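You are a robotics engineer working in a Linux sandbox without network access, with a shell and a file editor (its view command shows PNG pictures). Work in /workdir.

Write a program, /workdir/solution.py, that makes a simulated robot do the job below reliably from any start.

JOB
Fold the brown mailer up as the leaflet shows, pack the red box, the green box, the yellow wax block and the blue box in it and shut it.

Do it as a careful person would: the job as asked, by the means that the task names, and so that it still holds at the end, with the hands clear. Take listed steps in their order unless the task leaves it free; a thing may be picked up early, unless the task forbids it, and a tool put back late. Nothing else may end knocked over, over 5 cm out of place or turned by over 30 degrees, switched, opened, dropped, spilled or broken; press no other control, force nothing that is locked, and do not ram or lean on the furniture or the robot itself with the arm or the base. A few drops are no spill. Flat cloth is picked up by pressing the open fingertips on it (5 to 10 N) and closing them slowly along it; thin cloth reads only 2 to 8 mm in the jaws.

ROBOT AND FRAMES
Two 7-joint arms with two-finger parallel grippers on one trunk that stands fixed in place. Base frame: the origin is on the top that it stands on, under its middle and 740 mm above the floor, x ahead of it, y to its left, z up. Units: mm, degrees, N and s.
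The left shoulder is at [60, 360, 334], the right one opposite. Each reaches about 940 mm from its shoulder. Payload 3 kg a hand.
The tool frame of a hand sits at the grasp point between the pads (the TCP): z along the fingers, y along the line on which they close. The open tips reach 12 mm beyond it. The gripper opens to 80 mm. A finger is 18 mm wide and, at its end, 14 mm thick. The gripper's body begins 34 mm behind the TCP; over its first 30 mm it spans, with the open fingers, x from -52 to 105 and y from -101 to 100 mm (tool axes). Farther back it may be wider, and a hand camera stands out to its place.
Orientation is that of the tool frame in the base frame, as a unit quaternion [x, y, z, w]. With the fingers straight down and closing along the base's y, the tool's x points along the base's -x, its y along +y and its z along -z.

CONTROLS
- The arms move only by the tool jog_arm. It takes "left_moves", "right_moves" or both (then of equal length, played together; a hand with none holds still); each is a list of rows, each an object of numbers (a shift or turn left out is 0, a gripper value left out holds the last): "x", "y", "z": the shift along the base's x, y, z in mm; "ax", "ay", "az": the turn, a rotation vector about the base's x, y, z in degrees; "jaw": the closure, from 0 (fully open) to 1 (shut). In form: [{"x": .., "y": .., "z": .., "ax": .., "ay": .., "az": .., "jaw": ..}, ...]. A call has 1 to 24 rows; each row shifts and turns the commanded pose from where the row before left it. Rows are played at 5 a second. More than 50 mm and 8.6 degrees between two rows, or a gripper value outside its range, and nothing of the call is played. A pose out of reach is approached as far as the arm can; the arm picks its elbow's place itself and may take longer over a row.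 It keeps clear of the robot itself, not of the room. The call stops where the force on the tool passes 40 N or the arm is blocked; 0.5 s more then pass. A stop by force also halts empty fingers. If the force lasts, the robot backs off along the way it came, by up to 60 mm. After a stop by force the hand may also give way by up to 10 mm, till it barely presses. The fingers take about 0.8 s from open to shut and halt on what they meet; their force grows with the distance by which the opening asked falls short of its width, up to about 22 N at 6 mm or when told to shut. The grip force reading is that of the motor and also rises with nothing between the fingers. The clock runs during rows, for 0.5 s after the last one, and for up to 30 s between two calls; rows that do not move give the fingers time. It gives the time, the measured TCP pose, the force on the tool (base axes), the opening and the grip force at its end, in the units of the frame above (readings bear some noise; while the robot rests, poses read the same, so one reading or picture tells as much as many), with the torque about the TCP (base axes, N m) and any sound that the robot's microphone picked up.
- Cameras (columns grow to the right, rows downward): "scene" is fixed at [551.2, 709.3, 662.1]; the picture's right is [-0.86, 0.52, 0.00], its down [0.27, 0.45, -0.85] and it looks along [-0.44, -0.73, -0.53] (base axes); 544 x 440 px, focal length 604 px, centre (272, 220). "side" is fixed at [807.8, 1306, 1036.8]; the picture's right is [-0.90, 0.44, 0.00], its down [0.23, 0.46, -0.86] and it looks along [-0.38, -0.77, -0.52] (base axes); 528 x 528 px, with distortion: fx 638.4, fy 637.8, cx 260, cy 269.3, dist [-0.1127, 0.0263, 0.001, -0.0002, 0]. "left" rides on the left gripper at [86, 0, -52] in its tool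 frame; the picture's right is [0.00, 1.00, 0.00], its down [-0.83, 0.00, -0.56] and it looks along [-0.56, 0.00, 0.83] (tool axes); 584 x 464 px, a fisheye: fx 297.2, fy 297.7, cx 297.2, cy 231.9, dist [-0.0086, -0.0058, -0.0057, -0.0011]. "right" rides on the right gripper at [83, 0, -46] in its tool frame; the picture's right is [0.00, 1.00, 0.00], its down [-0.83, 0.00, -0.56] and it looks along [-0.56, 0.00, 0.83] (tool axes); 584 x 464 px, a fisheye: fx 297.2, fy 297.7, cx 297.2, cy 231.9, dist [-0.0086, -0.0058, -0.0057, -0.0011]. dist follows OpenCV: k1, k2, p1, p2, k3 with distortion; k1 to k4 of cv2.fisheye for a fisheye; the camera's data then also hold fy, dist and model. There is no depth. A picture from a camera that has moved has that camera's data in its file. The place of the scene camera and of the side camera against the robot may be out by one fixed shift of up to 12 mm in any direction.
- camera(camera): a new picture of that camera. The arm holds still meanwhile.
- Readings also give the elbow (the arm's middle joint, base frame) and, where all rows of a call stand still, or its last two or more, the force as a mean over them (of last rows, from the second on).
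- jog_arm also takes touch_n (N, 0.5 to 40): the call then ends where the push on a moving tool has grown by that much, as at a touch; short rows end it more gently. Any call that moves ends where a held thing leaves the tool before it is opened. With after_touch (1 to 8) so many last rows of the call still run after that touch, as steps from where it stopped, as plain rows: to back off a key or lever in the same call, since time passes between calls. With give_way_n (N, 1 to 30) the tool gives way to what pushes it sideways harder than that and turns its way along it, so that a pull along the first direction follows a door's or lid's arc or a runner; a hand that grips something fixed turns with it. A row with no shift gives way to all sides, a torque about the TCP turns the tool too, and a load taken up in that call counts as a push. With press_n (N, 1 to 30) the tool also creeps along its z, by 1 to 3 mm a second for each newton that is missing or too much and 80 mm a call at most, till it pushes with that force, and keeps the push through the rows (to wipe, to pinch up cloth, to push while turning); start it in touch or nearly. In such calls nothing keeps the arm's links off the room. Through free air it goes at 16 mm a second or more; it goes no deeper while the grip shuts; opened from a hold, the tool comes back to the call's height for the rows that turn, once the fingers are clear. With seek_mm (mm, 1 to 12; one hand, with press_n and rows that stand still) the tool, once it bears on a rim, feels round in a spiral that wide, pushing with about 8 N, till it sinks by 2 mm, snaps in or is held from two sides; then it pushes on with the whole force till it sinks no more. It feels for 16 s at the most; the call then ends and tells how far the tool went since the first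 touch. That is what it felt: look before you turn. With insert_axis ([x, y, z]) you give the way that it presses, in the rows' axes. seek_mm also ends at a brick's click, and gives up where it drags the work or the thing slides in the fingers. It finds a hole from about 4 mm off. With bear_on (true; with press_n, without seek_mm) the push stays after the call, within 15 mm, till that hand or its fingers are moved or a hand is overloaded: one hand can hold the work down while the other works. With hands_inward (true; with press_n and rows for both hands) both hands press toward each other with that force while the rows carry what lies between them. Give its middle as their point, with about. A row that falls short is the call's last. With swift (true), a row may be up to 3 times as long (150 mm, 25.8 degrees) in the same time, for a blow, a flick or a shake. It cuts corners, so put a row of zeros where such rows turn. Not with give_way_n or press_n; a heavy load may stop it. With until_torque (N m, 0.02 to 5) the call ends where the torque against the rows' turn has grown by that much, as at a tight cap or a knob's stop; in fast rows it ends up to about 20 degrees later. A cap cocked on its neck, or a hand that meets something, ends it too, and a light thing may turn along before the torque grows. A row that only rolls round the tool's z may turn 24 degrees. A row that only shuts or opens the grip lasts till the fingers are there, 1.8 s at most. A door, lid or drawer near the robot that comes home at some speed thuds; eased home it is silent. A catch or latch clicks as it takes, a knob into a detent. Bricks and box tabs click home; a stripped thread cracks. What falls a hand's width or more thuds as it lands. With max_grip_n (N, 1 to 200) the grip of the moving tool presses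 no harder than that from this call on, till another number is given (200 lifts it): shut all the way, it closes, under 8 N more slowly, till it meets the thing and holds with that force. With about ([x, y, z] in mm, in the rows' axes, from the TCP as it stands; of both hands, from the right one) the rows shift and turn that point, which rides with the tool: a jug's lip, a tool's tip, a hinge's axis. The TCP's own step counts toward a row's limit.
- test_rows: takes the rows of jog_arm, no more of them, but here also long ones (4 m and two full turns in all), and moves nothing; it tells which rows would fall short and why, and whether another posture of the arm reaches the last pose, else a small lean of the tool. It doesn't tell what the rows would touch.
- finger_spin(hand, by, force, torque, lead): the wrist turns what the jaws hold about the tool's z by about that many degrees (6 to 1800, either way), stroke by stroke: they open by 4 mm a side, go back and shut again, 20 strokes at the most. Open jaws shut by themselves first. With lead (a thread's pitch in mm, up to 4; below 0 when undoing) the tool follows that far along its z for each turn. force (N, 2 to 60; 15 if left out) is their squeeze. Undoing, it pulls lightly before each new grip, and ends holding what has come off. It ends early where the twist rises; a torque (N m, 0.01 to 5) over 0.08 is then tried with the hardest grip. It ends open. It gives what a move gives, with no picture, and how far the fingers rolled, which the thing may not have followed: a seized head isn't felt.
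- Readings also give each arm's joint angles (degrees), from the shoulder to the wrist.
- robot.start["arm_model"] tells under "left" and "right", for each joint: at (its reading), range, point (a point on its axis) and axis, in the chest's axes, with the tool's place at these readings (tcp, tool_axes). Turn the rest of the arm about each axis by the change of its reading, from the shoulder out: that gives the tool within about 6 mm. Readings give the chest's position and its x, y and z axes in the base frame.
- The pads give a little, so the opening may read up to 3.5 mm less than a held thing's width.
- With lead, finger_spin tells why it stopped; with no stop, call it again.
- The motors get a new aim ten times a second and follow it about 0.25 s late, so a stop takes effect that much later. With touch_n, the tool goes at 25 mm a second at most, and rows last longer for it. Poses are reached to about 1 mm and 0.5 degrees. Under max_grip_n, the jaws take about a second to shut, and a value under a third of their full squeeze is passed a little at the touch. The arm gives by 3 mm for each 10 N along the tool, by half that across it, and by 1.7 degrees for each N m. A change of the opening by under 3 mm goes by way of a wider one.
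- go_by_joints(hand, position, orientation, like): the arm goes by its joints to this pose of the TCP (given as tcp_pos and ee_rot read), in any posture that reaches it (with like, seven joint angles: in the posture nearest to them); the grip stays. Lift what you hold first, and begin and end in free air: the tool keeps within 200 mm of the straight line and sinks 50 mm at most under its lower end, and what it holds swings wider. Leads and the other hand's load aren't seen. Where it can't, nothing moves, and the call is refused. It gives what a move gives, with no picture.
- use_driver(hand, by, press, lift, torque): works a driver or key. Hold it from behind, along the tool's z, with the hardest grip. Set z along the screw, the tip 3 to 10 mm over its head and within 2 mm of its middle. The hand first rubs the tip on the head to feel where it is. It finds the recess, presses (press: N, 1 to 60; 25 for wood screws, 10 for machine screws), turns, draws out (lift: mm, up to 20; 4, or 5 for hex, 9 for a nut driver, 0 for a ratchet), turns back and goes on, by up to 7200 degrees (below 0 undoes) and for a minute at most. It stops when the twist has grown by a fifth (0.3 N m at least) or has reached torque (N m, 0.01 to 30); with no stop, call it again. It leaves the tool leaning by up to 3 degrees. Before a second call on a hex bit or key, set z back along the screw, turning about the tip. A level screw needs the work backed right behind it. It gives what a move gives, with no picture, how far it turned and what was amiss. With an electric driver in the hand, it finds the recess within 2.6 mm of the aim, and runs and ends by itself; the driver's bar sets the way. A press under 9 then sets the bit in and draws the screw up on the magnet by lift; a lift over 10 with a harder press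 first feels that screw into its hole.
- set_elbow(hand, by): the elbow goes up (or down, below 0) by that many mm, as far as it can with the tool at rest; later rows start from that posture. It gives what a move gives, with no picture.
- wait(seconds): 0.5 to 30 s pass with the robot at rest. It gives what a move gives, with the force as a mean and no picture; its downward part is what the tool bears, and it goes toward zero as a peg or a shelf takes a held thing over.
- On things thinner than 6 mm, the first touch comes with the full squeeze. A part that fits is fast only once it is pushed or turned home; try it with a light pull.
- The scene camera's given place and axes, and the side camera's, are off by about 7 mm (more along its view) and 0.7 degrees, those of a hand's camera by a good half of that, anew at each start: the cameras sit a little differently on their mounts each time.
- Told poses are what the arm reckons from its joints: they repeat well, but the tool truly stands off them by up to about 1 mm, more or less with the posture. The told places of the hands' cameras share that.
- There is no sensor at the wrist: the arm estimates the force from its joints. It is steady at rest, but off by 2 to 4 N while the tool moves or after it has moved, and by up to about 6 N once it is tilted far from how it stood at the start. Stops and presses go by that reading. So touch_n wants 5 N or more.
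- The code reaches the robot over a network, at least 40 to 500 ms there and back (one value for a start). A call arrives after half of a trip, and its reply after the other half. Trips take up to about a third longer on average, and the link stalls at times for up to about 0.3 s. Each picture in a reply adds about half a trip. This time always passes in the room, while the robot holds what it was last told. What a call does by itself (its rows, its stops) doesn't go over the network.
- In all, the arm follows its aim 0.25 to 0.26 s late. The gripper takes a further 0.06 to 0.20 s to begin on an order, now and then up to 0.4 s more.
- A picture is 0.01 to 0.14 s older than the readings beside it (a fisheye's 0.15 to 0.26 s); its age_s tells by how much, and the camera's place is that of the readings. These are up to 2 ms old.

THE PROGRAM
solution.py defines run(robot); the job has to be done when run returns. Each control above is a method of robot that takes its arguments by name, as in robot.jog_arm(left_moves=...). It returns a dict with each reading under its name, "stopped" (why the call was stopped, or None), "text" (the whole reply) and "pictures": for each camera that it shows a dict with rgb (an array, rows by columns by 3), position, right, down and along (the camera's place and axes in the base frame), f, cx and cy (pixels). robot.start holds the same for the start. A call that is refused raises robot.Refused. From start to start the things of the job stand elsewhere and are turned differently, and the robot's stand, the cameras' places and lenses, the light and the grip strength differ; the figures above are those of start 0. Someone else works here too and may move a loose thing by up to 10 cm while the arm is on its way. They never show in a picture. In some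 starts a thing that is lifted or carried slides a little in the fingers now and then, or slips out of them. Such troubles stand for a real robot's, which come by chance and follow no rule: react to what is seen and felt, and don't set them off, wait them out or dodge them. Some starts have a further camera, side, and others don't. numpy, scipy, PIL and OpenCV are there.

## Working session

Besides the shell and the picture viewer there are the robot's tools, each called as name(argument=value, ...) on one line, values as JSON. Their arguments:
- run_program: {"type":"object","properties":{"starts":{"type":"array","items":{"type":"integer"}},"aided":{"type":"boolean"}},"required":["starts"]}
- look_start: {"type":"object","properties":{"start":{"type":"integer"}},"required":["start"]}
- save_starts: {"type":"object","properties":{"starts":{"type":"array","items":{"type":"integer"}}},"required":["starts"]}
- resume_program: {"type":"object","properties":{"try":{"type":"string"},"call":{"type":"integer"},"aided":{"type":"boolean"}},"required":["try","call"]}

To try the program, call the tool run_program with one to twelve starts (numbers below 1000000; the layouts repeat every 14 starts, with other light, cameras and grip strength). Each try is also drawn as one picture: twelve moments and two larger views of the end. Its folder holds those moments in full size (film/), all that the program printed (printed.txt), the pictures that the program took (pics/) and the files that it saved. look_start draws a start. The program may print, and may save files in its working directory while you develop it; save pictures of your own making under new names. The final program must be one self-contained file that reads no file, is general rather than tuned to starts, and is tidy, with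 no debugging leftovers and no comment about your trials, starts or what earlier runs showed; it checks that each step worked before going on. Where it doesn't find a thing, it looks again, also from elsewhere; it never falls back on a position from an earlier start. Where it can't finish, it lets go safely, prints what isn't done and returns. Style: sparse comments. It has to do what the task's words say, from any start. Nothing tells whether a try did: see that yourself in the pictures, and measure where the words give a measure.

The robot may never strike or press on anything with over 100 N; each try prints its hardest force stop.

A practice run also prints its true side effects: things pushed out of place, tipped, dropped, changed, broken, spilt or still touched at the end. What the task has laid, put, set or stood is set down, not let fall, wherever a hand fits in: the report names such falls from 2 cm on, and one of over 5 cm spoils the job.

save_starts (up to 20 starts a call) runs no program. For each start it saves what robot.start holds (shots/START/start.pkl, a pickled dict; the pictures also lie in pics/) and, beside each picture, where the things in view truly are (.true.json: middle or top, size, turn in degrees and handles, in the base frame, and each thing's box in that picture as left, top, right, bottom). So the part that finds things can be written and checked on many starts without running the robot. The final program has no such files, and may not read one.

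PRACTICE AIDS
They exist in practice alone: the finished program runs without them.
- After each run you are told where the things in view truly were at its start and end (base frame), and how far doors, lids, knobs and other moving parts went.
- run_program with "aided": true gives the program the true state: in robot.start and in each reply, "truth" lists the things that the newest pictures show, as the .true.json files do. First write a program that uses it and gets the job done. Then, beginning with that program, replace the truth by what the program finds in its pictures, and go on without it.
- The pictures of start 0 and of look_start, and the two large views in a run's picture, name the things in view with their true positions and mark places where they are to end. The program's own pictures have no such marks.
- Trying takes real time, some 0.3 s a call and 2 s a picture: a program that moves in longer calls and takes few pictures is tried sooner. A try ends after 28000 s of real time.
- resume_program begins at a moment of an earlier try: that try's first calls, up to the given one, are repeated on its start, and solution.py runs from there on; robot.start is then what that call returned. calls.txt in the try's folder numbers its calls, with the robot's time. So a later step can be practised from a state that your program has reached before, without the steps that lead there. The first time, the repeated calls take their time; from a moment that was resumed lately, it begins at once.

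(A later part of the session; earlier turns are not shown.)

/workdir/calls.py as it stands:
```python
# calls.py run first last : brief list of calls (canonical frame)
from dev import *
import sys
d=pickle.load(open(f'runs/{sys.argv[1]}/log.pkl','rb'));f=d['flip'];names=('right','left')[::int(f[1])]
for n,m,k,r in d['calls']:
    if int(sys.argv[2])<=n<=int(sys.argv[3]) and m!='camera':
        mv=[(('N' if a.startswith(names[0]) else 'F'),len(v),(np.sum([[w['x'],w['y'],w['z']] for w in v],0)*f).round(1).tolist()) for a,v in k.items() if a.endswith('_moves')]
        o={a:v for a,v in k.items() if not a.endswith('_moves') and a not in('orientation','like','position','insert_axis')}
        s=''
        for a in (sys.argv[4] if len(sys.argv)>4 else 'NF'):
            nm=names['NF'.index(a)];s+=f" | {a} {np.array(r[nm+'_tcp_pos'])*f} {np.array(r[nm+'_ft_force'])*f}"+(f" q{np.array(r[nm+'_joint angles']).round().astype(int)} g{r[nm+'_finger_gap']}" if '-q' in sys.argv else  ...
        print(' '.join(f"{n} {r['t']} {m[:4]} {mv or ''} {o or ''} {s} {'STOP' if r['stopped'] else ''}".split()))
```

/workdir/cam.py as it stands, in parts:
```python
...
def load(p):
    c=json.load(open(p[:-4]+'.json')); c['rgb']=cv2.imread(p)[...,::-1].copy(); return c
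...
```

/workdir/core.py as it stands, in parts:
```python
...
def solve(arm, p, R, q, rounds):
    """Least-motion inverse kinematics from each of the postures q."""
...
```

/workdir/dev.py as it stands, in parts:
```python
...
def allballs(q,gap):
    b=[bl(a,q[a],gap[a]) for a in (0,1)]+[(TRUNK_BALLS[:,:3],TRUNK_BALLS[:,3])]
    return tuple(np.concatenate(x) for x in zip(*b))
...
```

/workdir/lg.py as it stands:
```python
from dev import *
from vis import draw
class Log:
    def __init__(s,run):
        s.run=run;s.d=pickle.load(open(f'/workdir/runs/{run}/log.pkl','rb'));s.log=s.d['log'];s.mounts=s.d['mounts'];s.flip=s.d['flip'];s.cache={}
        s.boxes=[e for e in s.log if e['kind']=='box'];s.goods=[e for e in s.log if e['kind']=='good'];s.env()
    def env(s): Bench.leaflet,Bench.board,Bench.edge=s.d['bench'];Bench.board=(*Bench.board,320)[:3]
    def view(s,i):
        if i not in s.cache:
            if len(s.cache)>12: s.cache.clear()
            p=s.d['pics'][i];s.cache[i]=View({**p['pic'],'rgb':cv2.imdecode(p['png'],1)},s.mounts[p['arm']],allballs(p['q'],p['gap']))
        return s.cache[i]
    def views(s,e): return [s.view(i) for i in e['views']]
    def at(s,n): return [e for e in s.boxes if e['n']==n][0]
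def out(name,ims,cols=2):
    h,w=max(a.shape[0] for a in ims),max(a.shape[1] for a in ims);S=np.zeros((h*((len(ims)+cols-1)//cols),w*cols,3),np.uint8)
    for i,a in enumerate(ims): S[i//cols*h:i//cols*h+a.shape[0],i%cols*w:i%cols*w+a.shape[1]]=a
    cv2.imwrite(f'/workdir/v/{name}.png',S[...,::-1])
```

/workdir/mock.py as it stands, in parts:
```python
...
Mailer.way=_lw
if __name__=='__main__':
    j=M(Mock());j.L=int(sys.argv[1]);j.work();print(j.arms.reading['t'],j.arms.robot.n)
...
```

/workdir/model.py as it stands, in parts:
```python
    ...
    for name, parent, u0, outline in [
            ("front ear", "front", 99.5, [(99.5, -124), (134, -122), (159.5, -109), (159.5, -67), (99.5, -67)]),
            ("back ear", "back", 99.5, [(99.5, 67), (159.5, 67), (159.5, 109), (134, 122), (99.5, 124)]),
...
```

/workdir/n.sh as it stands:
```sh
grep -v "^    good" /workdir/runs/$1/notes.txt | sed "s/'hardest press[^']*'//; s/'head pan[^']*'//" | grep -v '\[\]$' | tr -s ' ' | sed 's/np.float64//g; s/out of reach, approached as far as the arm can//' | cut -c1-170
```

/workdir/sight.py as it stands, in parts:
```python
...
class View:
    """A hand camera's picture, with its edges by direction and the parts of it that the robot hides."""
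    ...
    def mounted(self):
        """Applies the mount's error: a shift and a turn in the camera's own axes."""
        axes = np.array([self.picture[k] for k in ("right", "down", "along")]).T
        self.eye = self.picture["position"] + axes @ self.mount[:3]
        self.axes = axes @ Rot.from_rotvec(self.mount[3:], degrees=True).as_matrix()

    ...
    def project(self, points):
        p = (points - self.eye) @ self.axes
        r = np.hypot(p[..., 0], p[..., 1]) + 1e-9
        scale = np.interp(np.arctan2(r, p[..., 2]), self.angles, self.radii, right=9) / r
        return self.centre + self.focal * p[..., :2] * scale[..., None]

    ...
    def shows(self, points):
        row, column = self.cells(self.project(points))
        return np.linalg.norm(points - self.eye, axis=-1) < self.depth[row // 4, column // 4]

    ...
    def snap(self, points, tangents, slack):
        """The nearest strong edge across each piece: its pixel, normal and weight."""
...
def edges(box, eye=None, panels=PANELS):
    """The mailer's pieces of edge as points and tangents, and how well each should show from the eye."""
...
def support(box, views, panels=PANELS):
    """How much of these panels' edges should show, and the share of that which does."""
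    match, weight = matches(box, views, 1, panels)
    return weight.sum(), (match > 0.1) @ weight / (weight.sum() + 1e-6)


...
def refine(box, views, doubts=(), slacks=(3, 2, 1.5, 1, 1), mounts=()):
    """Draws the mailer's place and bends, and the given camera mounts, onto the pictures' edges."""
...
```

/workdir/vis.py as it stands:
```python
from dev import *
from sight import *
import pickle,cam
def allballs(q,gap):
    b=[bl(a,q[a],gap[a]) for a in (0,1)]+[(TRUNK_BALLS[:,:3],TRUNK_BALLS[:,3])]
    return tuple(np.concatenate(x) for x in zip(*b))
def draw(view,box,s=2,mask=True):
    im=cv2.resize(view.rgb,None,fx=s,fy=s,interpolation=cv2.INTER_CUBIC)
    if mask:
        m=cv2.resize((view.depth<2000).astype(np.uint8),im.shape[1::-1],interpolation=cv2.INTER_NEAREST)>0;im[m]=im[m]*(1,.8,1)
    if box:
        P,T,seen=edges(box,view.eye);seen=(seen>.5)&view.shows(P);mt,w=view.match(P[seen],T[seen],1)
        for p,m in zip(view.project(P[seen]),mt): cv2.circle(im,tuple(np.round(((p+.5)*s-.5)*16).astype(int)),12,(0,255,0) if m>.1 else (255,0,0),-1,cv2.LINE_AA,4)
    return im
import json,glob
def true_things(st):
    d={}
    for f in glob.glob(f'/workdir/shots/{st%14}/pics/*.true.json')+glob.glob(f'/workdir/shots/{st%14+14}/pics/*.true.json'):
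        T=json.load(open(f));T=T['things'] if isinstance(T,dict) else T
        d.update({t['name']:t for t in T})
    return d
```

```bash
cd /workdir && cat sp.py; python3 sp.py 080_start34 275 287
```

```text
"""python3 sp.py RUN n.. [-h] : the fixed camera's picture taken at (or after) these calls, cropped round the mailer; -h adds the hand views"""
from lg import *
import sys
run=sys.argv[1];L=Log(run);ims=[]
F=sorted(f for f in glob.glob(f'runs/{run}/pics/*_s*.png') if not f.split('/')[-1].startswith('000'));F.sort(key=lambda f:int(f.split('/')[-1].split('_')[0]))
C=[c[0] for c in L.d['calls'] if c[1]=='camera' and c[2]['camera'] in('side','scene')]
assert len(F)==len(C),(len(F),len(C))
for n in [int(a) for a in sys.argv[2:] if a.isdigit()]:
    f=F[np.searchsorted(C,n)];c=json.load(open(f[:-3]+'json'));im=cv2.imread(f)[...,::-1]
    e=min(L.boxes,key=lambda e:abs(e['n']-n));p=e['true'].at(0,20,70)*L.flip-c['position'];z=p@c['along'];x,y=c['cx']+c['f']*(p@c['right'])/z,c['cy']+c['f']*(p@c['down'])/z;r=c['f']*290/z
    ims.append(cv2.warpAffine(np.ascontiguousarray(im),np.array([[250/r,0,250-x*250/r],[0,250/r,200-y*250/r]]),(500,400),flags=cv2.INTER_CUBIC))
    if '-h' in sys.argv: ims+=[draw(v,e['true'],500/584,False) for v in L.views(e)[-2:]]
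out('s',ims,min(3,len(ims)))
```

```bash
cd /workdir && python3 calls.py 080_start37 339 346 NF | cut -c1-200;python3 calls.py 080_start37 406 412 NF | cut -c1-200; python3 calls.py 080_start37 473 505 NF | cut -c1-200
```

```text
339 741.9 go_b {'hand': 'right'} | N [ 308.8 -219.1 92.7] [-2.3 -2.4 -1.2] | F [295.9 -15.2 49.5] [-1.9 -0.3 -0.8]
340 743.0 jog_ [('N', 1, [0.0, 0.0, -0.0])] | N [ 308.9 -219.3 92.8] [-2.4 -1.8 -1.4] | F [295.9 -15.2 49.5] [-1.8 -0.1 -0.7]
341 745.4 jog_ [('N', 8, [2.0, -5.0, -59.1])] | N [ 312. -222. 36.5] [-4.1 5.5 9.4] | F [296.1 -15.8 50. ] [ 0.3 -2.5 1.4]
342 747.3 jog_ [('F', 3, [0.0, 0.0, 0.0])] | N [ 312.2 -223.1 36. ] [-0.2 2.3 6.9] | F [295.7 -15.4 49.8] [-1.6 0. -1. ]
343 748.6 wait {'seconds': 0.5} | N [ 312.2 -223.2 35.9] [-0.4 2.3 6.6] | F [295.7 -15.4 49.9] [-1.7 -0.2 -0.7]
406 875.7 go_b {'hand': 'right'} | N [ 309.1 -230.3 92.6] [ 0.2 -0.1 0. ] | F [296.1 -25.8 49.8] [-2.3 0.5 0.2]
407 876.8 jog_ [('N', 1, [0.0, 0.0, -0.0])] | N [ 309.1 -230.3 92.4] [-0.5 -0.3 0.1] | F [296.1 -25.8 49.8] [-1.9 0.4 0.1]
408 879.2 jog_ [('N', 8, [2.0, -4.9, -58.9])] | N [ 311.8 -233.4 36.7] [-2.9 4.5 8.4] | F [296.3 -26.3 49.9] [-1.1 -0.3 1.1]
409 881.3 jog_ [('F', 3, [0.0, 0.0, 0.0])] | N [ 312.2 -234.5 36.3] [-0.6 1.4 6.9] | F [296.1 -26. 49.7] [-0.6 -0.1 0. ]
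410 882.6 wait {'seconds': 0.5} | N [ 312.2 -234.6 36.2] [-0.7 1.5 6.7] | F [296.2 -26.1 49.7] [-0.9 -0.6 -0.1]
473 1006.3 go_b {'hand': 'right'} | N [ 311.1 -219.6 92.4] [-1.7 -1.9 -0.2] | F [296.3 -14.7 50.6] [-2. 0.5 0.6]
474 1007.4 jog_ [('N', 1, [0.0, 0.0, -0.0])] | N [ 311.1 -219.4 92.2] [-2.8 -2.1 -0.3] | F [296.3 -14.8 50.6] [-1.7 0.5 0.6]
475 1009.8 jog_ [('N', 8, [2.1, -5.0, -58.7])] | N [ 313.8 -222.7 36.4] [-3.8 3.5 6.3] | F [296.5 -15.2 50.7] [-1. -2.2 -0.1]
476 1011.9 jog_ [('F', 3, [0.0, 0.0, 0.0])] | N [ 314.5 -222.9 36.1] [-1.8 2.4 5.4] | F [296.3 -14.9 50.4] [-2.4 0. -0.7]
477 1013.2 wait {'seconds': 0.5} | N [ 314.5 -222.9 36.1] [-2. 2.3 5.3] | F [296.3 -14.9 50.4] [-2.4 0.2 -0.7]
482 1027.7 jog_ [('F', 1, [0.0, 0.0, 0.0])] {'max_grip_n': 200} | N [ 314.3 -223.3 36. ] [-2. 1.5 5.3] | F [296.3 -14.9 50.5] [-2.5 -0.1 -1.2]
483 1029.0 jog_ [('F', 3, [0.0, 0.0, 90.0])] | N [ 314.3 -223.3 35.9] [-1.3 0.1 5.3] | F [295.7 -14.3 140.2] [-1.3 -1.2 -0.6]
484 1030.8 go_b {'hand': 'left'} | N [ 314.2 -223.3 35.9] [-0.4 1.2 4.9] | F [147.6 -6.1 216.4] [-0.8 1.3 -1.3]
485 1032.1 jog_ [('F', 1, [0.0, -0.0, -0.0])] | N [ 314.3 -223.3 35.9] [-0.9 1.6 4.7] | F [147.4 -6.1 216.4] [-0.4 1.2 -0.4]
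486 1033.4 wait {'seconds': 0.5} | N [ 314.3 -223.3 35.9] [-1.2 1.6 4.6] | F [147.4 -6.1 216.4] [-0.5 1.2 -0.7]
490 1039.2 jog_ [('F', 11, [36.9, 15.2, -69.1])] | N [ 314.4 -223.4 35.9] [-0.7 0.8 5.2] | F [184.4 9.8 146.6] [-1.6 0.7 -0.8]
491 1040.5 wait {'seconds': 0.5} | N [ 314.3 -223.4 35.9] [-0.5 1. 5.6] | F [184.3 9.7 146.5] [-1.1 0.5 -1.7]
495 1045.2 jog_ [('N', 8, [-16.0, 34.0, 8.9])] | N [ 297.4 -191.4 42.2] [-3.2 -3.3 -0.2] | F [184.2 9.7 146.5] [-2.5 -0.1 -1.9]
496 1046.8 jog_ [('N', 2, [0.0, 0.0, 0.0])] | N [ 298. -190.8 43.5] [-1.4 -0.8 2.9] | F [183.7 9.2 146.5] [-4.1 -0.8 -2. ]
497 1048.7 jog_ [('N', 6, [0.0, 0.0, 0.0])] | N [ 297.4 -191.2 42.3] [-0.9 -1.2 1.3] | F [184.2 9.6 146.7] [-2.4 -0.4 -1.6]
498 1051.1 jog_ [('N', 8, [0.0, 0.0, 0.0])] | N [ 297.8 -190.7 43.2] [ 0.6 -3.5 1.8] | F [183.1 9.6 146.3] [-7.3 -0.8 -0.8]
499 1053.4 jog_ [('N', 8, [0.0, 0.0, 0.0])] | N [ 296.9 -191.2 42.2] [ 0.1 0.4 -1.4] | F [184.2 9.6 146.9] [-1.4 -0.1 0.7]
500 1056.0 jog_ [('N', 9, [0.0, 0.0, 0.0])] | N [ 298.2 -191.5 43.8] [-1.8 -2.5 3.2] | F [183.2 9.4 146.5] [-4.8 -0.5 1.2]
501 1059.1 jog_ [('N', 9, [0.0, 0.0, 0.0])] | N [ 297. -191.3 42.1] [-1.9 -0.1 -0.7] | F [184.4 9.3 146.7] [-1. -0.7 0.5]
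502 1061.7 jog_ [('N', 9, [0.0, 0.0, 0.0])] | N [ 297.7 -191.3 43.3] [-1. -2.3 1.4] | F [183.6 9.5 146.7] [-3.8 0.7 1.1]
503 1063.4 jog_ [('N', 3, [0.0, 0.0, 0.0])] {'max_grip_n': 200} | N [ 297.5 -190.9 42.5] [-1.8 -0.8 -0.2] | F [184.1 9.5 146.9] [-1.6 0.2 -1.1]
504 1064.7 jog_ [('N', 3, [0.0, 0.0, 70.0])] | N [ 297. -191.7 112.3] [-0.7 -3.1 -1.1] | F [184.1 9.4 146.9] [-1.6 0.3 -0.9]
505 1067.7 jog_ [('F', 11, [-35.0, 34.7, 130.0])] | N [ 297. -191.4 112.1] [-1.9 -2.9 -0.4] | F [149.6 44.6 276.9] [-2.7 0.6 -2. ]
6-- kin.py: fk/ik verified exact. Dev programs can import from /workdir (cwd=run folder). Sim ~ real time. Replies have no pictures unless camera().
7:- Leaflet: 1 flat,2 front+back walls up,3 four ears in,4 side(outer) walls up,5 inner walls rolled in (tabs click in slots),6 lid wings+tuck bent,7 lid shut with wings+tuck INSIDE.
8:- Mailer frame: u = truth yaw direction (toward "right" wall), v = toward lid. base u+-102.5,v+-63.5; front wall v -63.5..-126 (u+-99.5, notch r10); ears u 99.5..159.5, |v| 67..124; outer wall u 102.5..166 (v+-64.5), top 166..173, inner 173..234.5 (v+-61..58), tabs 236.5; back wall 63.5..126.5; lid 126.5..250 (u+-92), wings to u 146; tuck 250..307 (u+-87); slots u 94.5..99,|v|20.5..47. 3mm thick.
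9-- Hand (tool frame): closed tip y+-14,x+-9, z 12..-8; widening to y+-26 at z-24..-34; body x+-21..31,y+-100,z-35..-100; block x-52..-25,y+-19,z-85..-46; camera cube ~(90,0,-58).
10-- lib.py: dev Bot wrapper. col.py: capsule model.
11-- Left arm is a mirror image of right arm. Jog does NOT prevent hand-hand collisions.
--
21- 3 move by pinching front wall to c=(270,-150). BW: F holds right flap, N edge-lifts tuck end (between post and its base), slides down behind lid to r~55 (hand axis >=37deg from panel), overbend 140.
22: 4 ears (back ears: open jaws from the side, tilt 35, camera outward, yaw 90 along; overbend 130). 5 side flaps edge-lift, roll with open jaws straddling, pinch to click; holder pinches front wall. For left side move box to y~-30,yaw~130.
23- 6 pack (N picks by width, hand y along u, tips z>=21, finger root 26 thick => item outer face |u|<=64; push neighbours with held item).
24- 7 wings: holder pinches flat tuck from above; other hand from side (gap 40): front finger pushes wing to 90, advance 30, squeeze to 175. Tuck same from above. 8 close: straddle lid/tuck, other hand holds box.
25- Keep-out for type B: x<400+0.72z (leaflet), wall x~700. Hand camera extrinsics off ~4mm/0.4deg -> self-calibrate.
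--
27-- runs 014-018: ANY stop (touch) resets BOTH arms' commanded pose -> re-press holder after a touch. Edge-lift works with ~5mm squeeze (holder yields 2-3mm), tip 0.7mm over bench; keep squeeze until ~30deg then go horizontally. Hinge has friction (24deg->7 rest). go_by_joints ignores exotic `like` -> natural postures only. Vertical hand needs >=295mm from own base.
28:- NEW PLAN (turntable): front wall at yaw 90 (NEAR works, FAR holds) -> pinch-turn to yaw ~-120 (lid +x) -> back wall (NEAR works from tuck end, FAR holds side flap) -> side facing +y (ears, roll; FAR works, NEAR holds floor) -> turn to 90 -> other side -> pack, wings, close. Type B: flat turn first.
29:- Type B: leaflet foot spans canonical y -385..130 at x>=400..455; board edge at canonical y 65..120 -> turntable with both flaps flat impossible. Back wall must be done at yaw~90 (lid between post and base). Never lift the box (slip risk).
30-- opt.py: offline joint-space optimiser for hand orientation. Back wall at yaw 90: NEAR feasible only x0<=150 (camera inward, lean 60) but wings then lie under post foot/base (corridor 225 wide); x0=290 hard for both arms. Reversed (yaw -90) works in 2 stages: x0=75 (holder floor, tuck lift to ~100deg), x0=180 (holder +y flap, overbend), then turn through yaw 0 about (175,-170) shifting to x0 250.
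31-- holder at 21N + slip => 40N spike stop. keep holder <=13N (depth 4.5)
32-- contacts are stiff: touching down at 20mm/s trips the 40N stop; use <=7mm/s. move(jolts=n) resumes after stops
--
```

View /workdir/v/s.png

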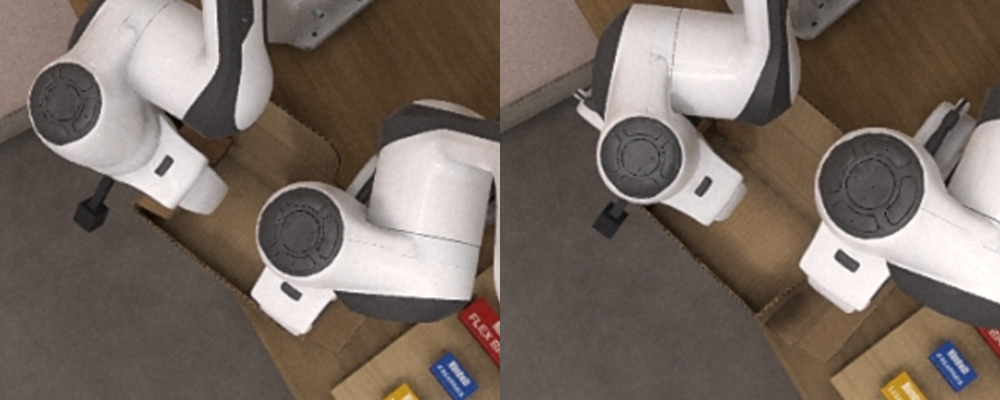

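```bash
cd /workdir && cat lg.py; ./n.sh 080_start34 | grep -v "^ [NF] " | cut -c1-150 | awk '/== rolling/{exit} 1' | grep "saw\|WITH\|!" | tr '\n' ';'; python3 sp.py 080_start34 275 287 318 -h
```

```text
from dev import *
from vis import draw
class Log:
    def __init__(s,run):
        s.run=run;s.d=pickle.load(open(f'/workdir/runs/{run}/log.pkl','rb'));s.log=s.d['log'];s.mounts=s.d['mounts'];s.flip=s.d['flip'];s.cache={}
        s.boxes=[e for e in s.log if e['kind']=='box'];s.goods=[e for e in s.log if e['kind']=='good'];s.env()
    def env(s): Bench.leaflet,Bench.board,Bench.edge=s.d['bench'];Bench.board=(*Bench.board,320)[:3]
    def view(s,i):
        if i not in s.cache:
            if len(s.cache)>12: s.cache.clear()
            p=s.d['pics'][i];s.cache[i]=View({**p['pic'],'rgb':cv2.imdecode(p['png'],1)},s.mounts[p['arm']],allballs(p['q'],p['gap']))
        return s.cache[i]
    def views(s,e): return [s.view(i) for i in e['views']]
    def at(s,n): return [e for e in s.boxes if e['n']==n][0]
def out(name,ims,cols=2):
    h,w=max(a.shape[0] for a in ims),max(a.shape[1] for a in ims);S=np.zeros((h*((len(ims)+cols-1)//cols),w*cols,3),np.uint8)
    for i,a in enumerate(ims): S[i//cols*h:i//cols*h+a.shape[0],i%cols*w:i%cols*w+a.shape[1]]=a
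    cv2.imwrite(f'/workdir/v/{name}.png',S[...,::-1])
 saw [ 1.2 8. -0.3] 0.82; saw NONE; saw 0.74 (array([-7.9, 13.3, -0. ]), (1.2)); saw 0.79 (array([ -8.4, 3.5, -10.5]), (-0.9)); saw 0.79 (array([-8.6, 12.8, -0. ]), (-1.7)); saw 0.79 (array([ 0.3, 3.9, -0. ]), (0.4)); saw 0.75 (array([-3.1, 11.6, -0. ]), (-0.4)); saw 0.78 (array([-0.1, 3. , -0. ]), (-0.8)); saw 0.77 (array([-5.4, 11.3, -0. ]), (2.6)); saw 0.81 (array([ 0.3, 2.9, -0. ]), (1.4)); saw [-2.9 -0.2 -0.8] 0.68; ! 43 jog_arm ['stopped in row 15 (left hand): force at 40 N']; saw [-2.7 1.5 -0.8] 0.65; saw [-1.9 1.8 -0.7] 0.68; saw [-0.7 0.8 -0.7] 0.67; saw [0.7 1.5 1.2] 0.72; saw [-0.5 4.7 -0.2] tuck=10 0.68; saw [ 3.5 1.2 -0.1] tuck=10 0.68; saw [-0.2 5.3 1.4] tuck=7 0.7; saw [1.6 2. 0.1] back=-4 tuck=7 0.76; saw [0.5 0.4 0.8] tuck=7 0.73; saw [-0. 2. 1.] tuck=7 0.66; saw [-0.7 2.2 0.2] back=-5 lid=-9 tuck=7 0.7; saw [-1. -0.9 0.3] lid=-9 tuck=7 0.64; saw [0.9 1.9 0.5] lid=-6 tuck=7 0.7; saw [ 1.7 -0.4 1.7] back=5 lid=-6 0.62; saw [ 1. -0.2 1.8] 0.61; saw [ 2.8 2. -0.3] 0.67; saw [ 3.4 2. -0.2] 0.65; saw [ 1.3 -0.4 0.8] front=-5 0.61; saw [ 3.1 -0.1 -0.8] 0.6;
```

View /workdir/v/s.png

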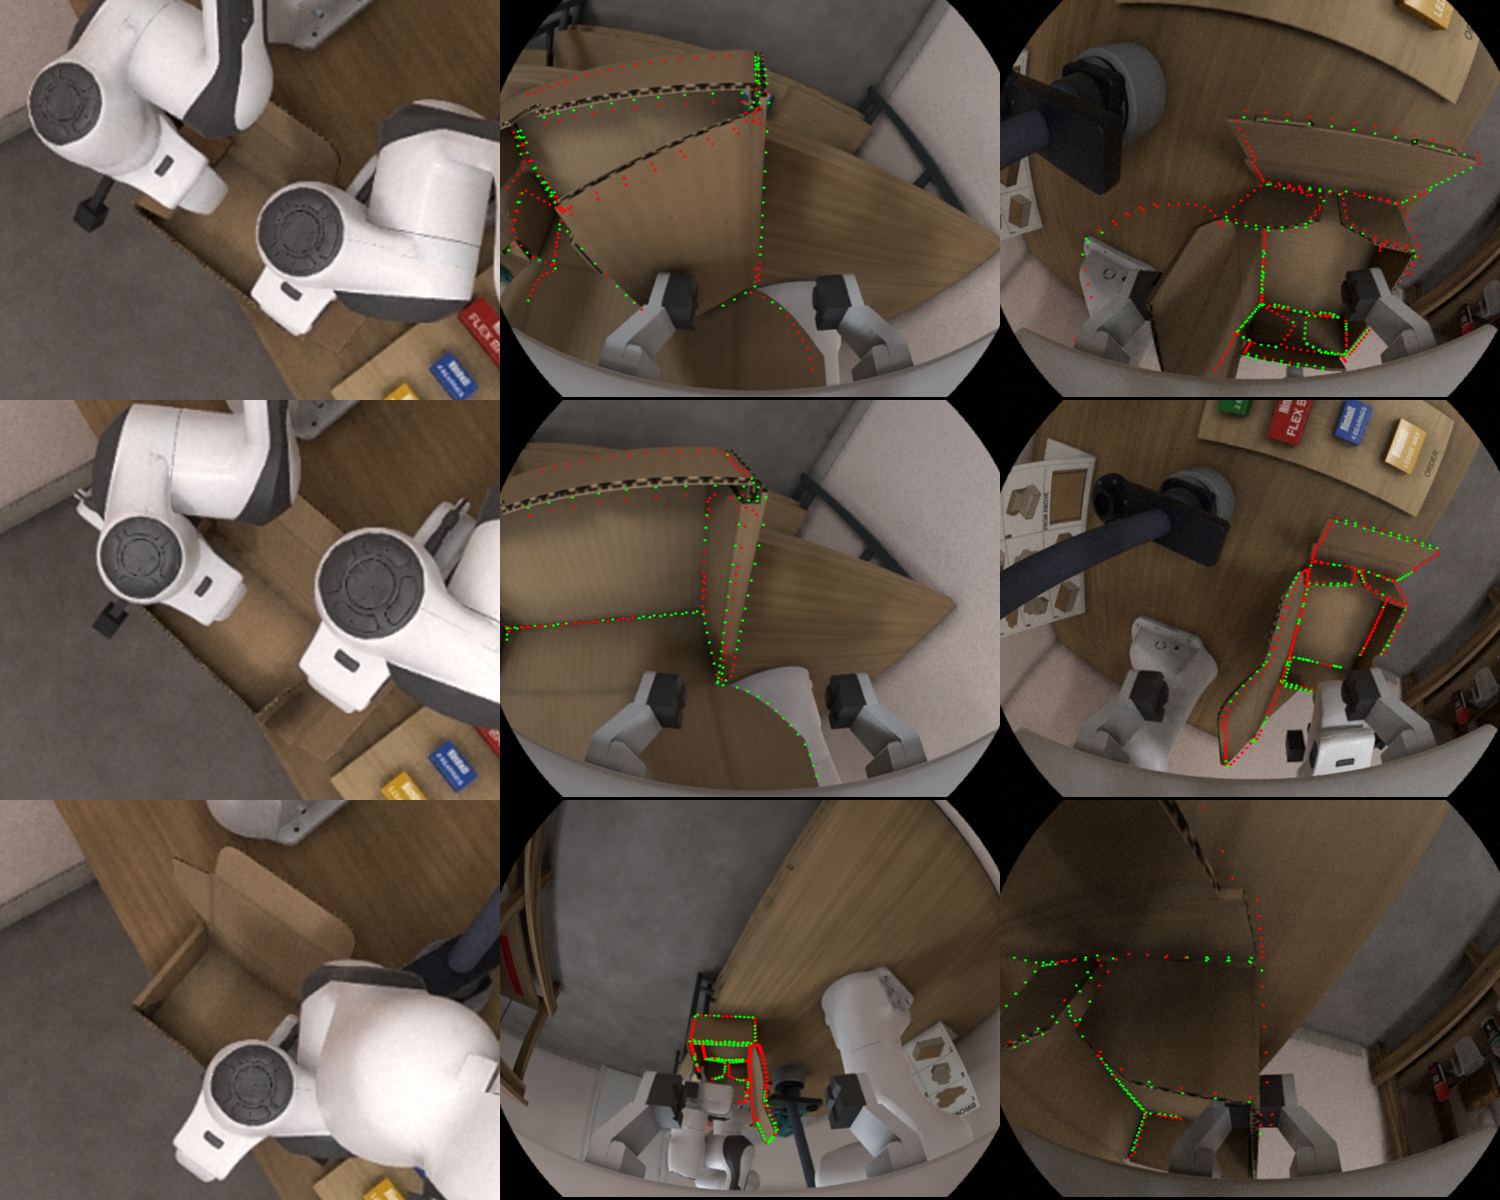

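```bash
cd /workdir && cat > cal.py <<'E'
from lg import *
def true_mounts(L,es,m0):
    mounts=[m.copy() for m in m0];V=[]
    for e in es:
        for i in e['views']:
            p=L.d['pics'][i];V.append((e['true'],p['arm'],View({**p['pic'],'rgb':cv2.imdecode(p['png'],1)},mounts[p['arm']],allballs(p['q'],p['gap']))))
    pan=['floor','front']+[(n,s) for n in('outer','inner','front ear') for s in(1,-1)]
    for arm in (0,1):
        m=mounts[arm]
        for slack in (4,3,3,2,2,2,1.5,1.5,1,1,1):
            marks=[]
            for b,a,v in V:
                if a!=arm: continue
                v.mounted();P,T,due=edges(b,v.eye,pan);s=(due>0)&v.shows(P)
                if s.any(): marks.append((v,P[s],due[s],*v.snap(P[s],T[s],slack)))
            def f(x):
                m[:]=x;o=[]
                for v,P,due,px,n,w in marks: v.mounted();o.append(((v.project(P)-px)*n).sum(1)*np.sqrt(due*w))
                return np.concatenate(o)
            x=m.copy();r=f(x);J=np.array([f(x+s)-r for s in .01*np.eye(6)]).T/.01;m[:]=x-np.linalg.solve(J.T@J,J.T@r)
    return mounts
if __name__=='__main__':
    import sys
    for run in sys.argv[1:]:
        L=Log(run);es=[e for e in L.boxes[2:] if not getattr(e['true'],'tilt',0) and e['reach']<100][:24]
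        m=true_mounts(L,es,L.mounts)
        for a in (0,1): print(run,'NF'[a],'est',L.mounts[a][:3],(L.mounts[a][3:]*10),'true',m[a][:3],(m[a][3:]*10))
        pickle.dump(m,open(f'runs/{run}/tm.pkl','wb'))
E
export OMP_NUM_THREADS=1; (python3 cal.py 080_start34 080_start37 080_start38 080_start39 079_start30 079_start32 > a.txt &  python3 cal.py 079_start43 079_start54 078_start33 078_start35 075_start22 074_start17 > b.txt; wait); cat a.txt b.txt
```

```text
079_start43 N est [4.2 0.1 6.3] [0.6 2.  1.8] true [ 3.2 -0.5  5.4] [0.2 2.8 1.7]
079_start43 F est [ 1.2 -3.7  0.2] [-0.5  4.3 -5.2] true [ 1.5 -2.3 -0.1] [  1.    5.4 -10. ]
079_start54 N est [ 0.5  1.6 -8.6] [-1.7  5.6 -0. ] true [ 0.8  1.4 -9.7] [-1.4  4.7  3. ]
079_start54 F est [ 2.3  3.5 -1.1] [ 0.3 -1.3  3.2] true [ 2.5  4.5 -1.6] [ 1.4 -1.   2.4]
078_start33 N est [-2.7  1.5 -4.3] [-3.1  3.3  5.9] true [-2.1  1.3 -5.4] [-3.9  2.5  6.8]
078_start33 F est [-0.3  2.7  9.2] [-4.  -0.8 -1. ] true [-1.2  2.7  8.5] [-4.2  0.2  0.1]
078_start35 N est [0.2 1.9 0.6] [ 2.1  0.1 -2.6] true [0.8 0.7 0. ] [ 0.5 -0.4 -3.6]
078_start35 F est [-0.7  1.8  5.3] [ 2.7 -0.3 -2. ] true [-2.3  2.3  5. ] [ 2.8  2.5 -0.9]
075_start22 N est [0.3 4.7 3.9] [-0.2  1.  -2.7] true [2.3 5.4 4. ] [ 0.4 -0.4 -3. ]
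075_start22 F est [ 2.9 -2.2  9.5] [0.5 1.  2.4] true [ 1.4 -1.8  8.9] [-1.1  4.2  5. ]
074_start17 N est [1.4 2.8 1.4] [ 0.2 -1.7  5.5] true [1.5 2.  0.7] [-1.2 -2.1  6. ]
074_start17 F est [-1.2  1.1  2.6] [ 0.3  0.7 -1.3] true [-1.8  1.5  2.1] [ 0.5  0.5 -0.8]
```

```bash
cd /workdir && sleep 20; cat a.txt; pgrep -f cal.py; python3 cal.py 080_start34
```

```text
080_start34 N est [-3.  -1.9  1.8] [-3.3  4.8 -3.4] true [-3.7  1.7  4.1] [ 3.2 12.4 -6.4]
080_start34 F est [-2.5  0.8 -0.1] [-1.2  0.6  6.6] true [-1.1 -1.1 -2.3] [-3.9  3.1  2.8]
```

```bash
cd /workdir && export OMP_NUM_THREADS=1; (python3 cal.py 080_start37 080_start38 080_start39 > a.txt 2>&1 &  python3 cal.py 079_start30 079_start32 076_start28 > b.txt; wait); cat a.txt b.txt; cat > t.py <<'E'
from lg import *
L=Log('080_start34');t=L.boxes[0]['true']
print([(i,p['arm'],p['n'],p['pose'][p['arm']][0].round()) for i,p in enumerate(L.d['pics'][:10])])
out('s',[draw(L.view(i),t,1,False) for i in range(8)],3)
E
python3 t.py; grep bench runs/080_start34/notes.txt
```

```text
079_start30 N est [-1.4 -4.8  3.6] [ 1.5 -3.  -1.4] true [-1.5 -5.9  1. ] [-1.2 -3.1 -0.8]
079_start30 F est [ 1.6  0.4 -2.2] [ 0.4  3.8 -0.6] true [ 0.2 -0.3 -3.2] [-0.6  6.   0. ]
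079_start32 N est [-3.4  2.4  4.7] [-2.8  0.8  2.2] true [-5.   0.5  3.5] [-5.3  1.4  5.6]
079_start32 F est [-0.4  0.2 -1.7] [ 3.   3.4 -3. ] true [ 0.2  0.6 -3. ] [3.4 1.3 0.1]
076_start28 N est [ 0.1  1.9 -5.1] [ 1.7  3.4 -0.1] true [ 2.5  1.4 -5.6] [ 0.3  0.8 -0. ]
076_start28 F est [-0.2  0.5  5.9] [-1.   0.3 -0.4] true [-1.5  0.7  5.3] [-1.9  2.7  0.4]
[(0, 0, 9, array([ 340., -190.,  400.])), (1, 1, 10, array([340., 190., 400.])), (2, 0, 17, array([ 220., -130.,  220.])), (3, 0, 20, array([195., -87., 220.])), (4, 0, 23, array([151., -90., 240.])), (5, 1, 29, array([ 220., -130.,  220.])), (6, 1, 32, array([170., -80., 220.])), (7, 1, 35, array([150., -90., 240.])), (8, 0, 38, array([ 370., -520.,  300.])), (9, 1, 39, array([ 189., -153.,  104.]))]
== surveying the bench 0
bench (900.0, 0.0, 0.0) (np.float64(94.30026835436374), np.float64(0.10166510838907454), np.float64(274.7735650656659)) 301.0 [ 189.5 -152.6   99.5] [-3.  -1.9  1.8 -0.3  0.5 -0.3] [-2.5  0.8 -0.1 -0.1  0.1  0.7]
```

View /workdir/v/s.png

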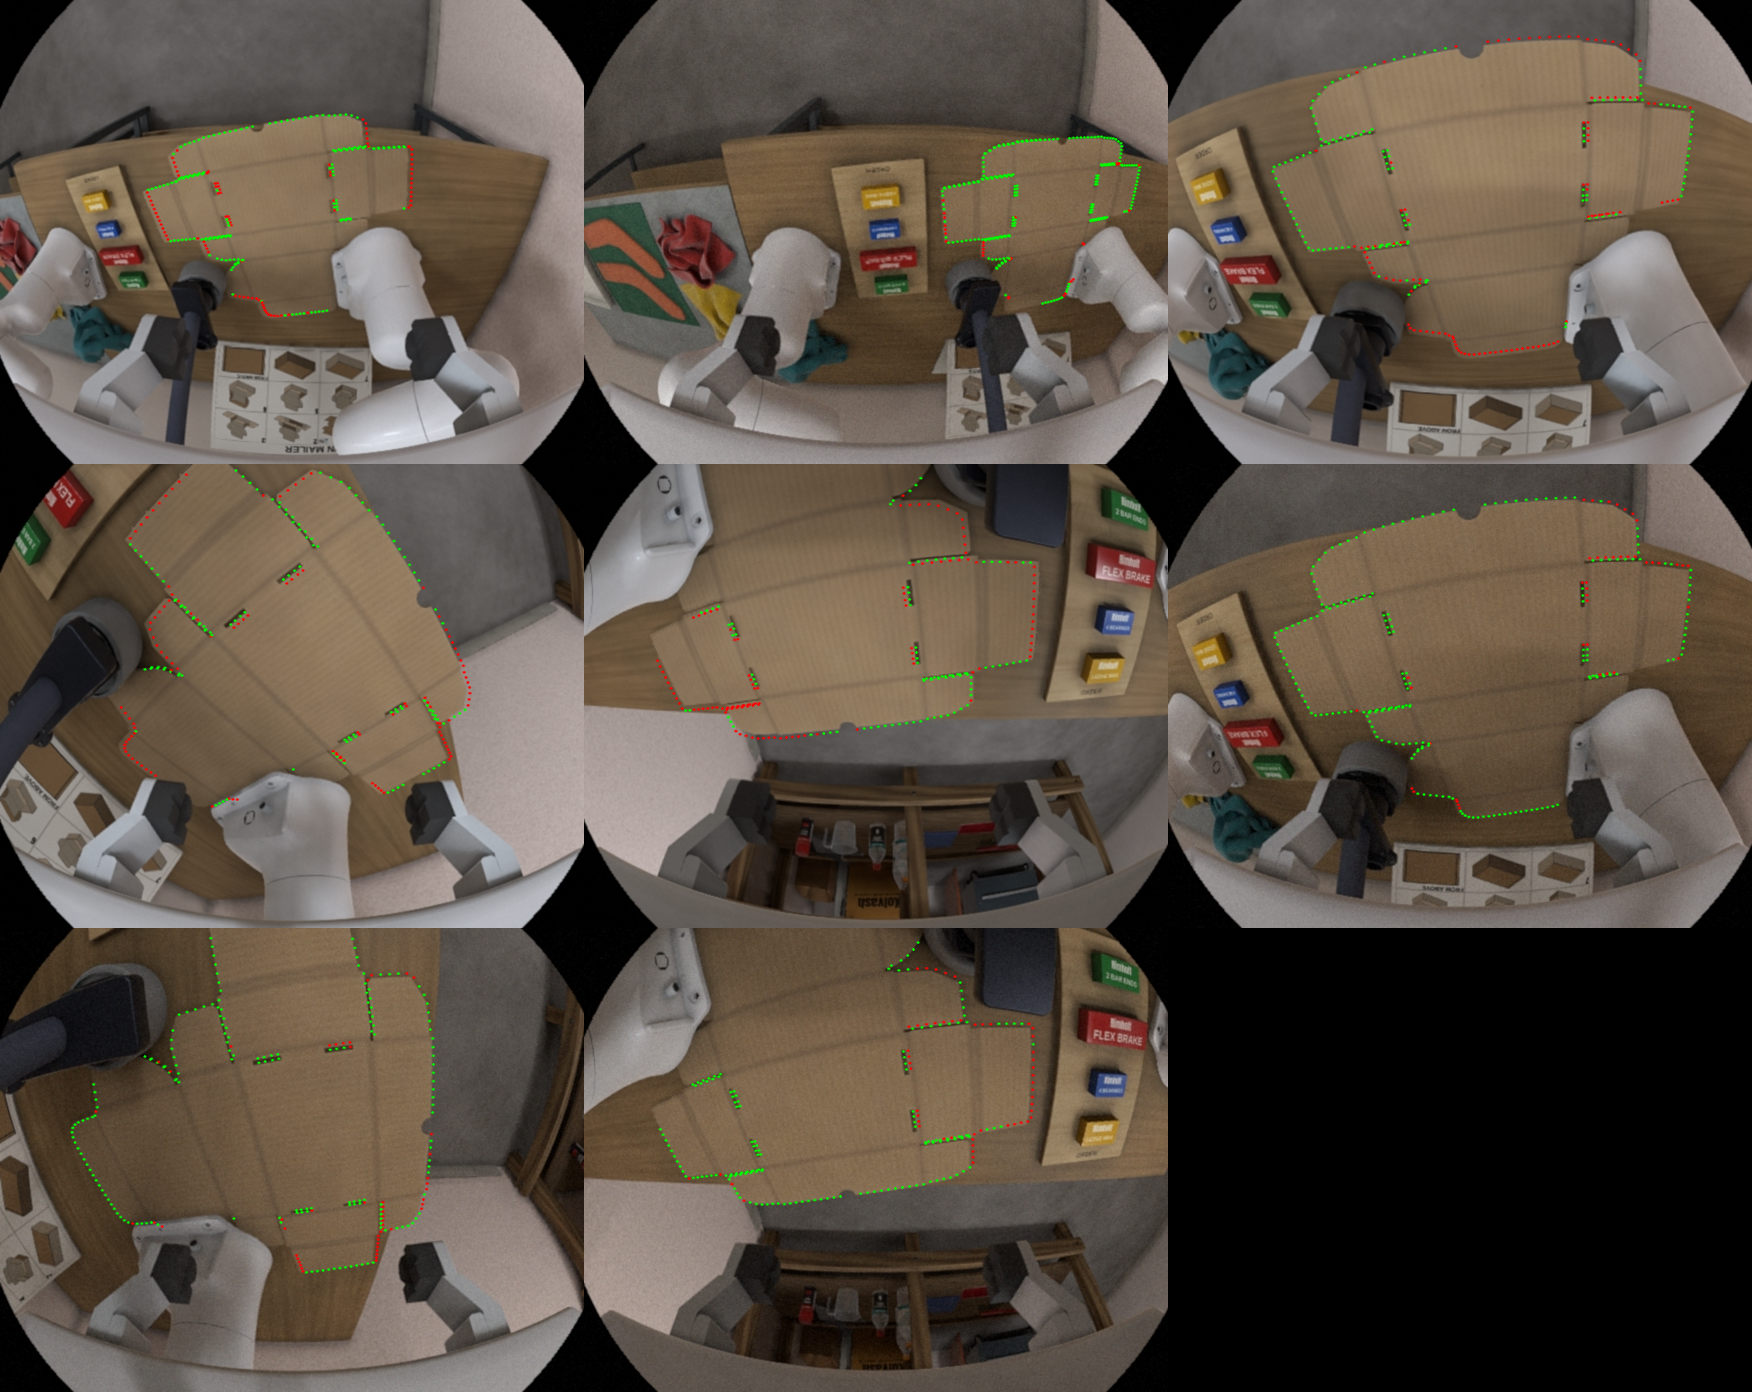

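```bash
cd /workdir && export OMP_NUM_THREADS=1; free -m | head -2; python3 cal.py 080_start37 080_start38 080_start39; cat > t.py <<'E'
from lg import *
import sys
for run in sys.argv[1:]:
    L=Log(run);e=L.boxes[2];t=e['true']
    for sl in ((5, 4, 3, 3, 2, 2, 1.5, 1, 1),(14,12,10,8,7,6,5,4,3,3,2,2,1.5,1,1)):
        mounts=[np.zeros(6),np.zeros(6)];P=L.d['pics'][:10];P=P[2:] if L.flip[1]<0 else P[:8]
        if run=='079_start43': P=[p for p in L.d['pics'] if p['n']<e['n']-3][-8:]
        V=[View({**p['pic'],'rgb':cv2.imdecode(p['png'],1)},mounts[p['arm']],allballs(p['q'],p['gap'])) for p in P]
        b=refine(t,V[:2]);t0=time.time()
        b=refine(b,V,(),sl,mounts)
        tm=pickle.load(open(f'runs/{run}/tm.pkl','rb'))
        print(run,b.place-t.place,round(support(b,V)[1],2),np.array([100*support(b,[v])[1] for v in V]).astype(int),*[((m-x)*(1,1,1,10,10,10)).round().astype(int) for m,x in zip(mounts,tm)],round(time.time()-t0))
E
python3 t.py 080_start34 080_start37 080_start38 080_start39 079_start30 079_start32 079_start43 079_start54 078_start33 078_start35 075_start22 074_start17
```

```text
               total        used        free      shared  buff/cache   available
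Mem:            3984         350        3405          13         451        3634
080_start37 N est [-0.1 -3.  -1.7] [1.4 1.2 2.3] true [-0.  -4.9 -2.4] [-1.5  0.7  2.9]
080_start37 F est [ 0.2 -0.8  1.2] [ 0.6  1.5 -0.6] true [-0.3 -1.   0.9] [-0.1  1.1  1.2]
080_start38 N est [-2.3 -0.3  9.6] [ 0.2  2.  -2. ] true [-1.7  0.1  8.9] [ 1.2  1.4 -3.7]
080_start38 F est [ 0.1  1.1 -1.4] [-0.8 -0.8 -0.7] true [-0.7  1.8 -1.8] [-0.8  0.4 -0.2]
080_start39 N est [-2.2 -0.9 -1.6] [ 8.3 -0.1 -2.5] true [ 0.2 -0.2 -3.2] [ 9.  -2.5 -1.2]
080_start39 F est [-1.2  4.2 -2.1] [-2.3 -2.1  5.6] true [-2.   4.5 -2.6] [-1.5 -1.6  6.5]
080_start34 [-1.9  1.4 -0.5] 0.75 [83 89 72 86 51 85 73 57] [ 0 -4 -1 -6 -4  4] [-1  2  2  4 -2  4] 0
080_start34 [-1.   0.3 -0.6] 0.75 [84 90 48 85 47 80 84 84] [ 2 -2 -1 -4 -5  5] [ 0  0  0  1 -2  3] 1
080_start37 [-0.2  0.3  0.2] 0.89 [90 92 89 87 85 92 88 89] [ 0  2  1  3  0 -1] [ 0  0  0  1  0 -2] 0
080_start37 [-0.2  0.3  0.2] 0.89 [90 92 89 87 85 92 88 89] [ 0  2  1  3  0 -1] [ 0  0  0  1  0 -2] 1
080_start38 [-0.2  1.2 -0.2] 0.91 [94 92 91 88 88 90 90 88] [-1  0  1 -1  1  2] [ 1 -1  0  0 -1 -1] 0
080_start38 [-0.2  1.2 -0.2] 0.91 [94 92 91 88 88 90 90 88] [-1  0  1 -1  1  2] [ 1 -1  0  0 -1 -1] 1
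080_start39 [-0.4 -0.2  0.3] 0.87 [85 92 84 84 85 90 87 85] [-2 -1  2 -1  2 -1] [ 1  0  1 -1  0 -1] 0
080_start39 [-0.4 -0.2  0.3] 0.87 [85 92 85 84 85 90 87 85] [-2 -1  2 -1  2 -1] [ 1  0  1 -1  0 -1] 1
079_start30 [-0.4 -0.5 -0.4] 0.88 [84 94 86 81 84 91 90 87] [ 0  1  3  3  0 -1] [ 1  1  1  1 -2 -1] 0
079_start30 [-0.4 -0.5 -0.4] 0.88 [84 94 86 81 84 91 90 87] [ 0  1  3  3  0 -1] [ 1  1  1  1 -2 -1] 1
079_start32 [ 2.3 -0.4 -0. ] 0.84 [90 88 82 82 82 81 85 84] [ 1  2  1  3 -1 -3] [-1  0  1  0  2 -3] 0
079_start32 [ 2.3 -0.4 -0. ] 0.84 [90 88 82 82 82 81 85 83] [ 1  2  1  3 -1 -3] [-1 -1  1  0  2 -3] 1
079_start43 [0.7 0.1 0.2] 0.88 [92 94 85 89 86 87 89 82] [ 1  1  1  0 -1  0] [ 0 -1  0 -1 -1  5] 0
079_start43 [0.6 0.1 0.2] 0.88 [92 94 85 90 86 87 89 82] [ 1  1  1  0 -1  0] [ 0 -2  0 -2 -1  5] 1
079_start54 [ 0.8  0.5 -0. ] 0.84 [86 87 79 84 81 85 86 80] [ 0  0  1  0  1 -3] [ 0 -1  0 -1  0  1] 0
079_start54 [ 0.9  0.5 -0. ] 0.84 [87 87 79 84 81 85 86 80] [ 0  0  1  0  1 -3] [ 0 -1  1 -1  0  1] 1
078_start33 [ 0.3 -0.6 -0.4] 0.89 [91 92 91 88 88 90 86 87] [-1  0  1  1  1 -1] [ 1  0  1  0 -1 -1] 0
078_start33 [ 0.3 -0.6 -0.4] 0.89 [91 92 91 88 88 90 86 87] [-1  0  1  1  1 -1] [ 1  0  1  0 -1 -1] 1
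078_start35 [0.3 0.3 0.3] 0.9 [93 94 90 91 87 91 87 83] [-1  1  1  2  1  1] [ 2  0  0  0 -3 -1] 0
078_start35 [0.3 0.3 0.3] 0.9 [93 94 90 91 87 91 87 83] [-1  1  1  2  1  1] [ 2  0  0  0 -3 -1] 1
075_start22 [ 0.8  0.8 -0.2] 0.87 [85 91 90 86 78 89 87 87] [-2 -1  0  0  1  0] [ 1  0  1  2 -3 -3] 0
075_start22 [ 0.8  0.8 -0.2] 0.87 [85 91 90 86 78 89 87 87] [-2 -1  0  0  1  0] [ 1  0  1  2 -3 -3] 1
074_start17 [ 0.9 -0.5 -0.1] 0.9 [94 92 91 86 88 90 86 88] [ 0  1  1  1  0 -1] [ 1  0  0  0  0 -1] 0
074_start17 [ 0.9 -0.5 -0.1] 0.9 [94 92 91 86 88 90 86 88] [ 0  1  1  1  0 -1] [ 1  0  0  0  0 -1] 1
```

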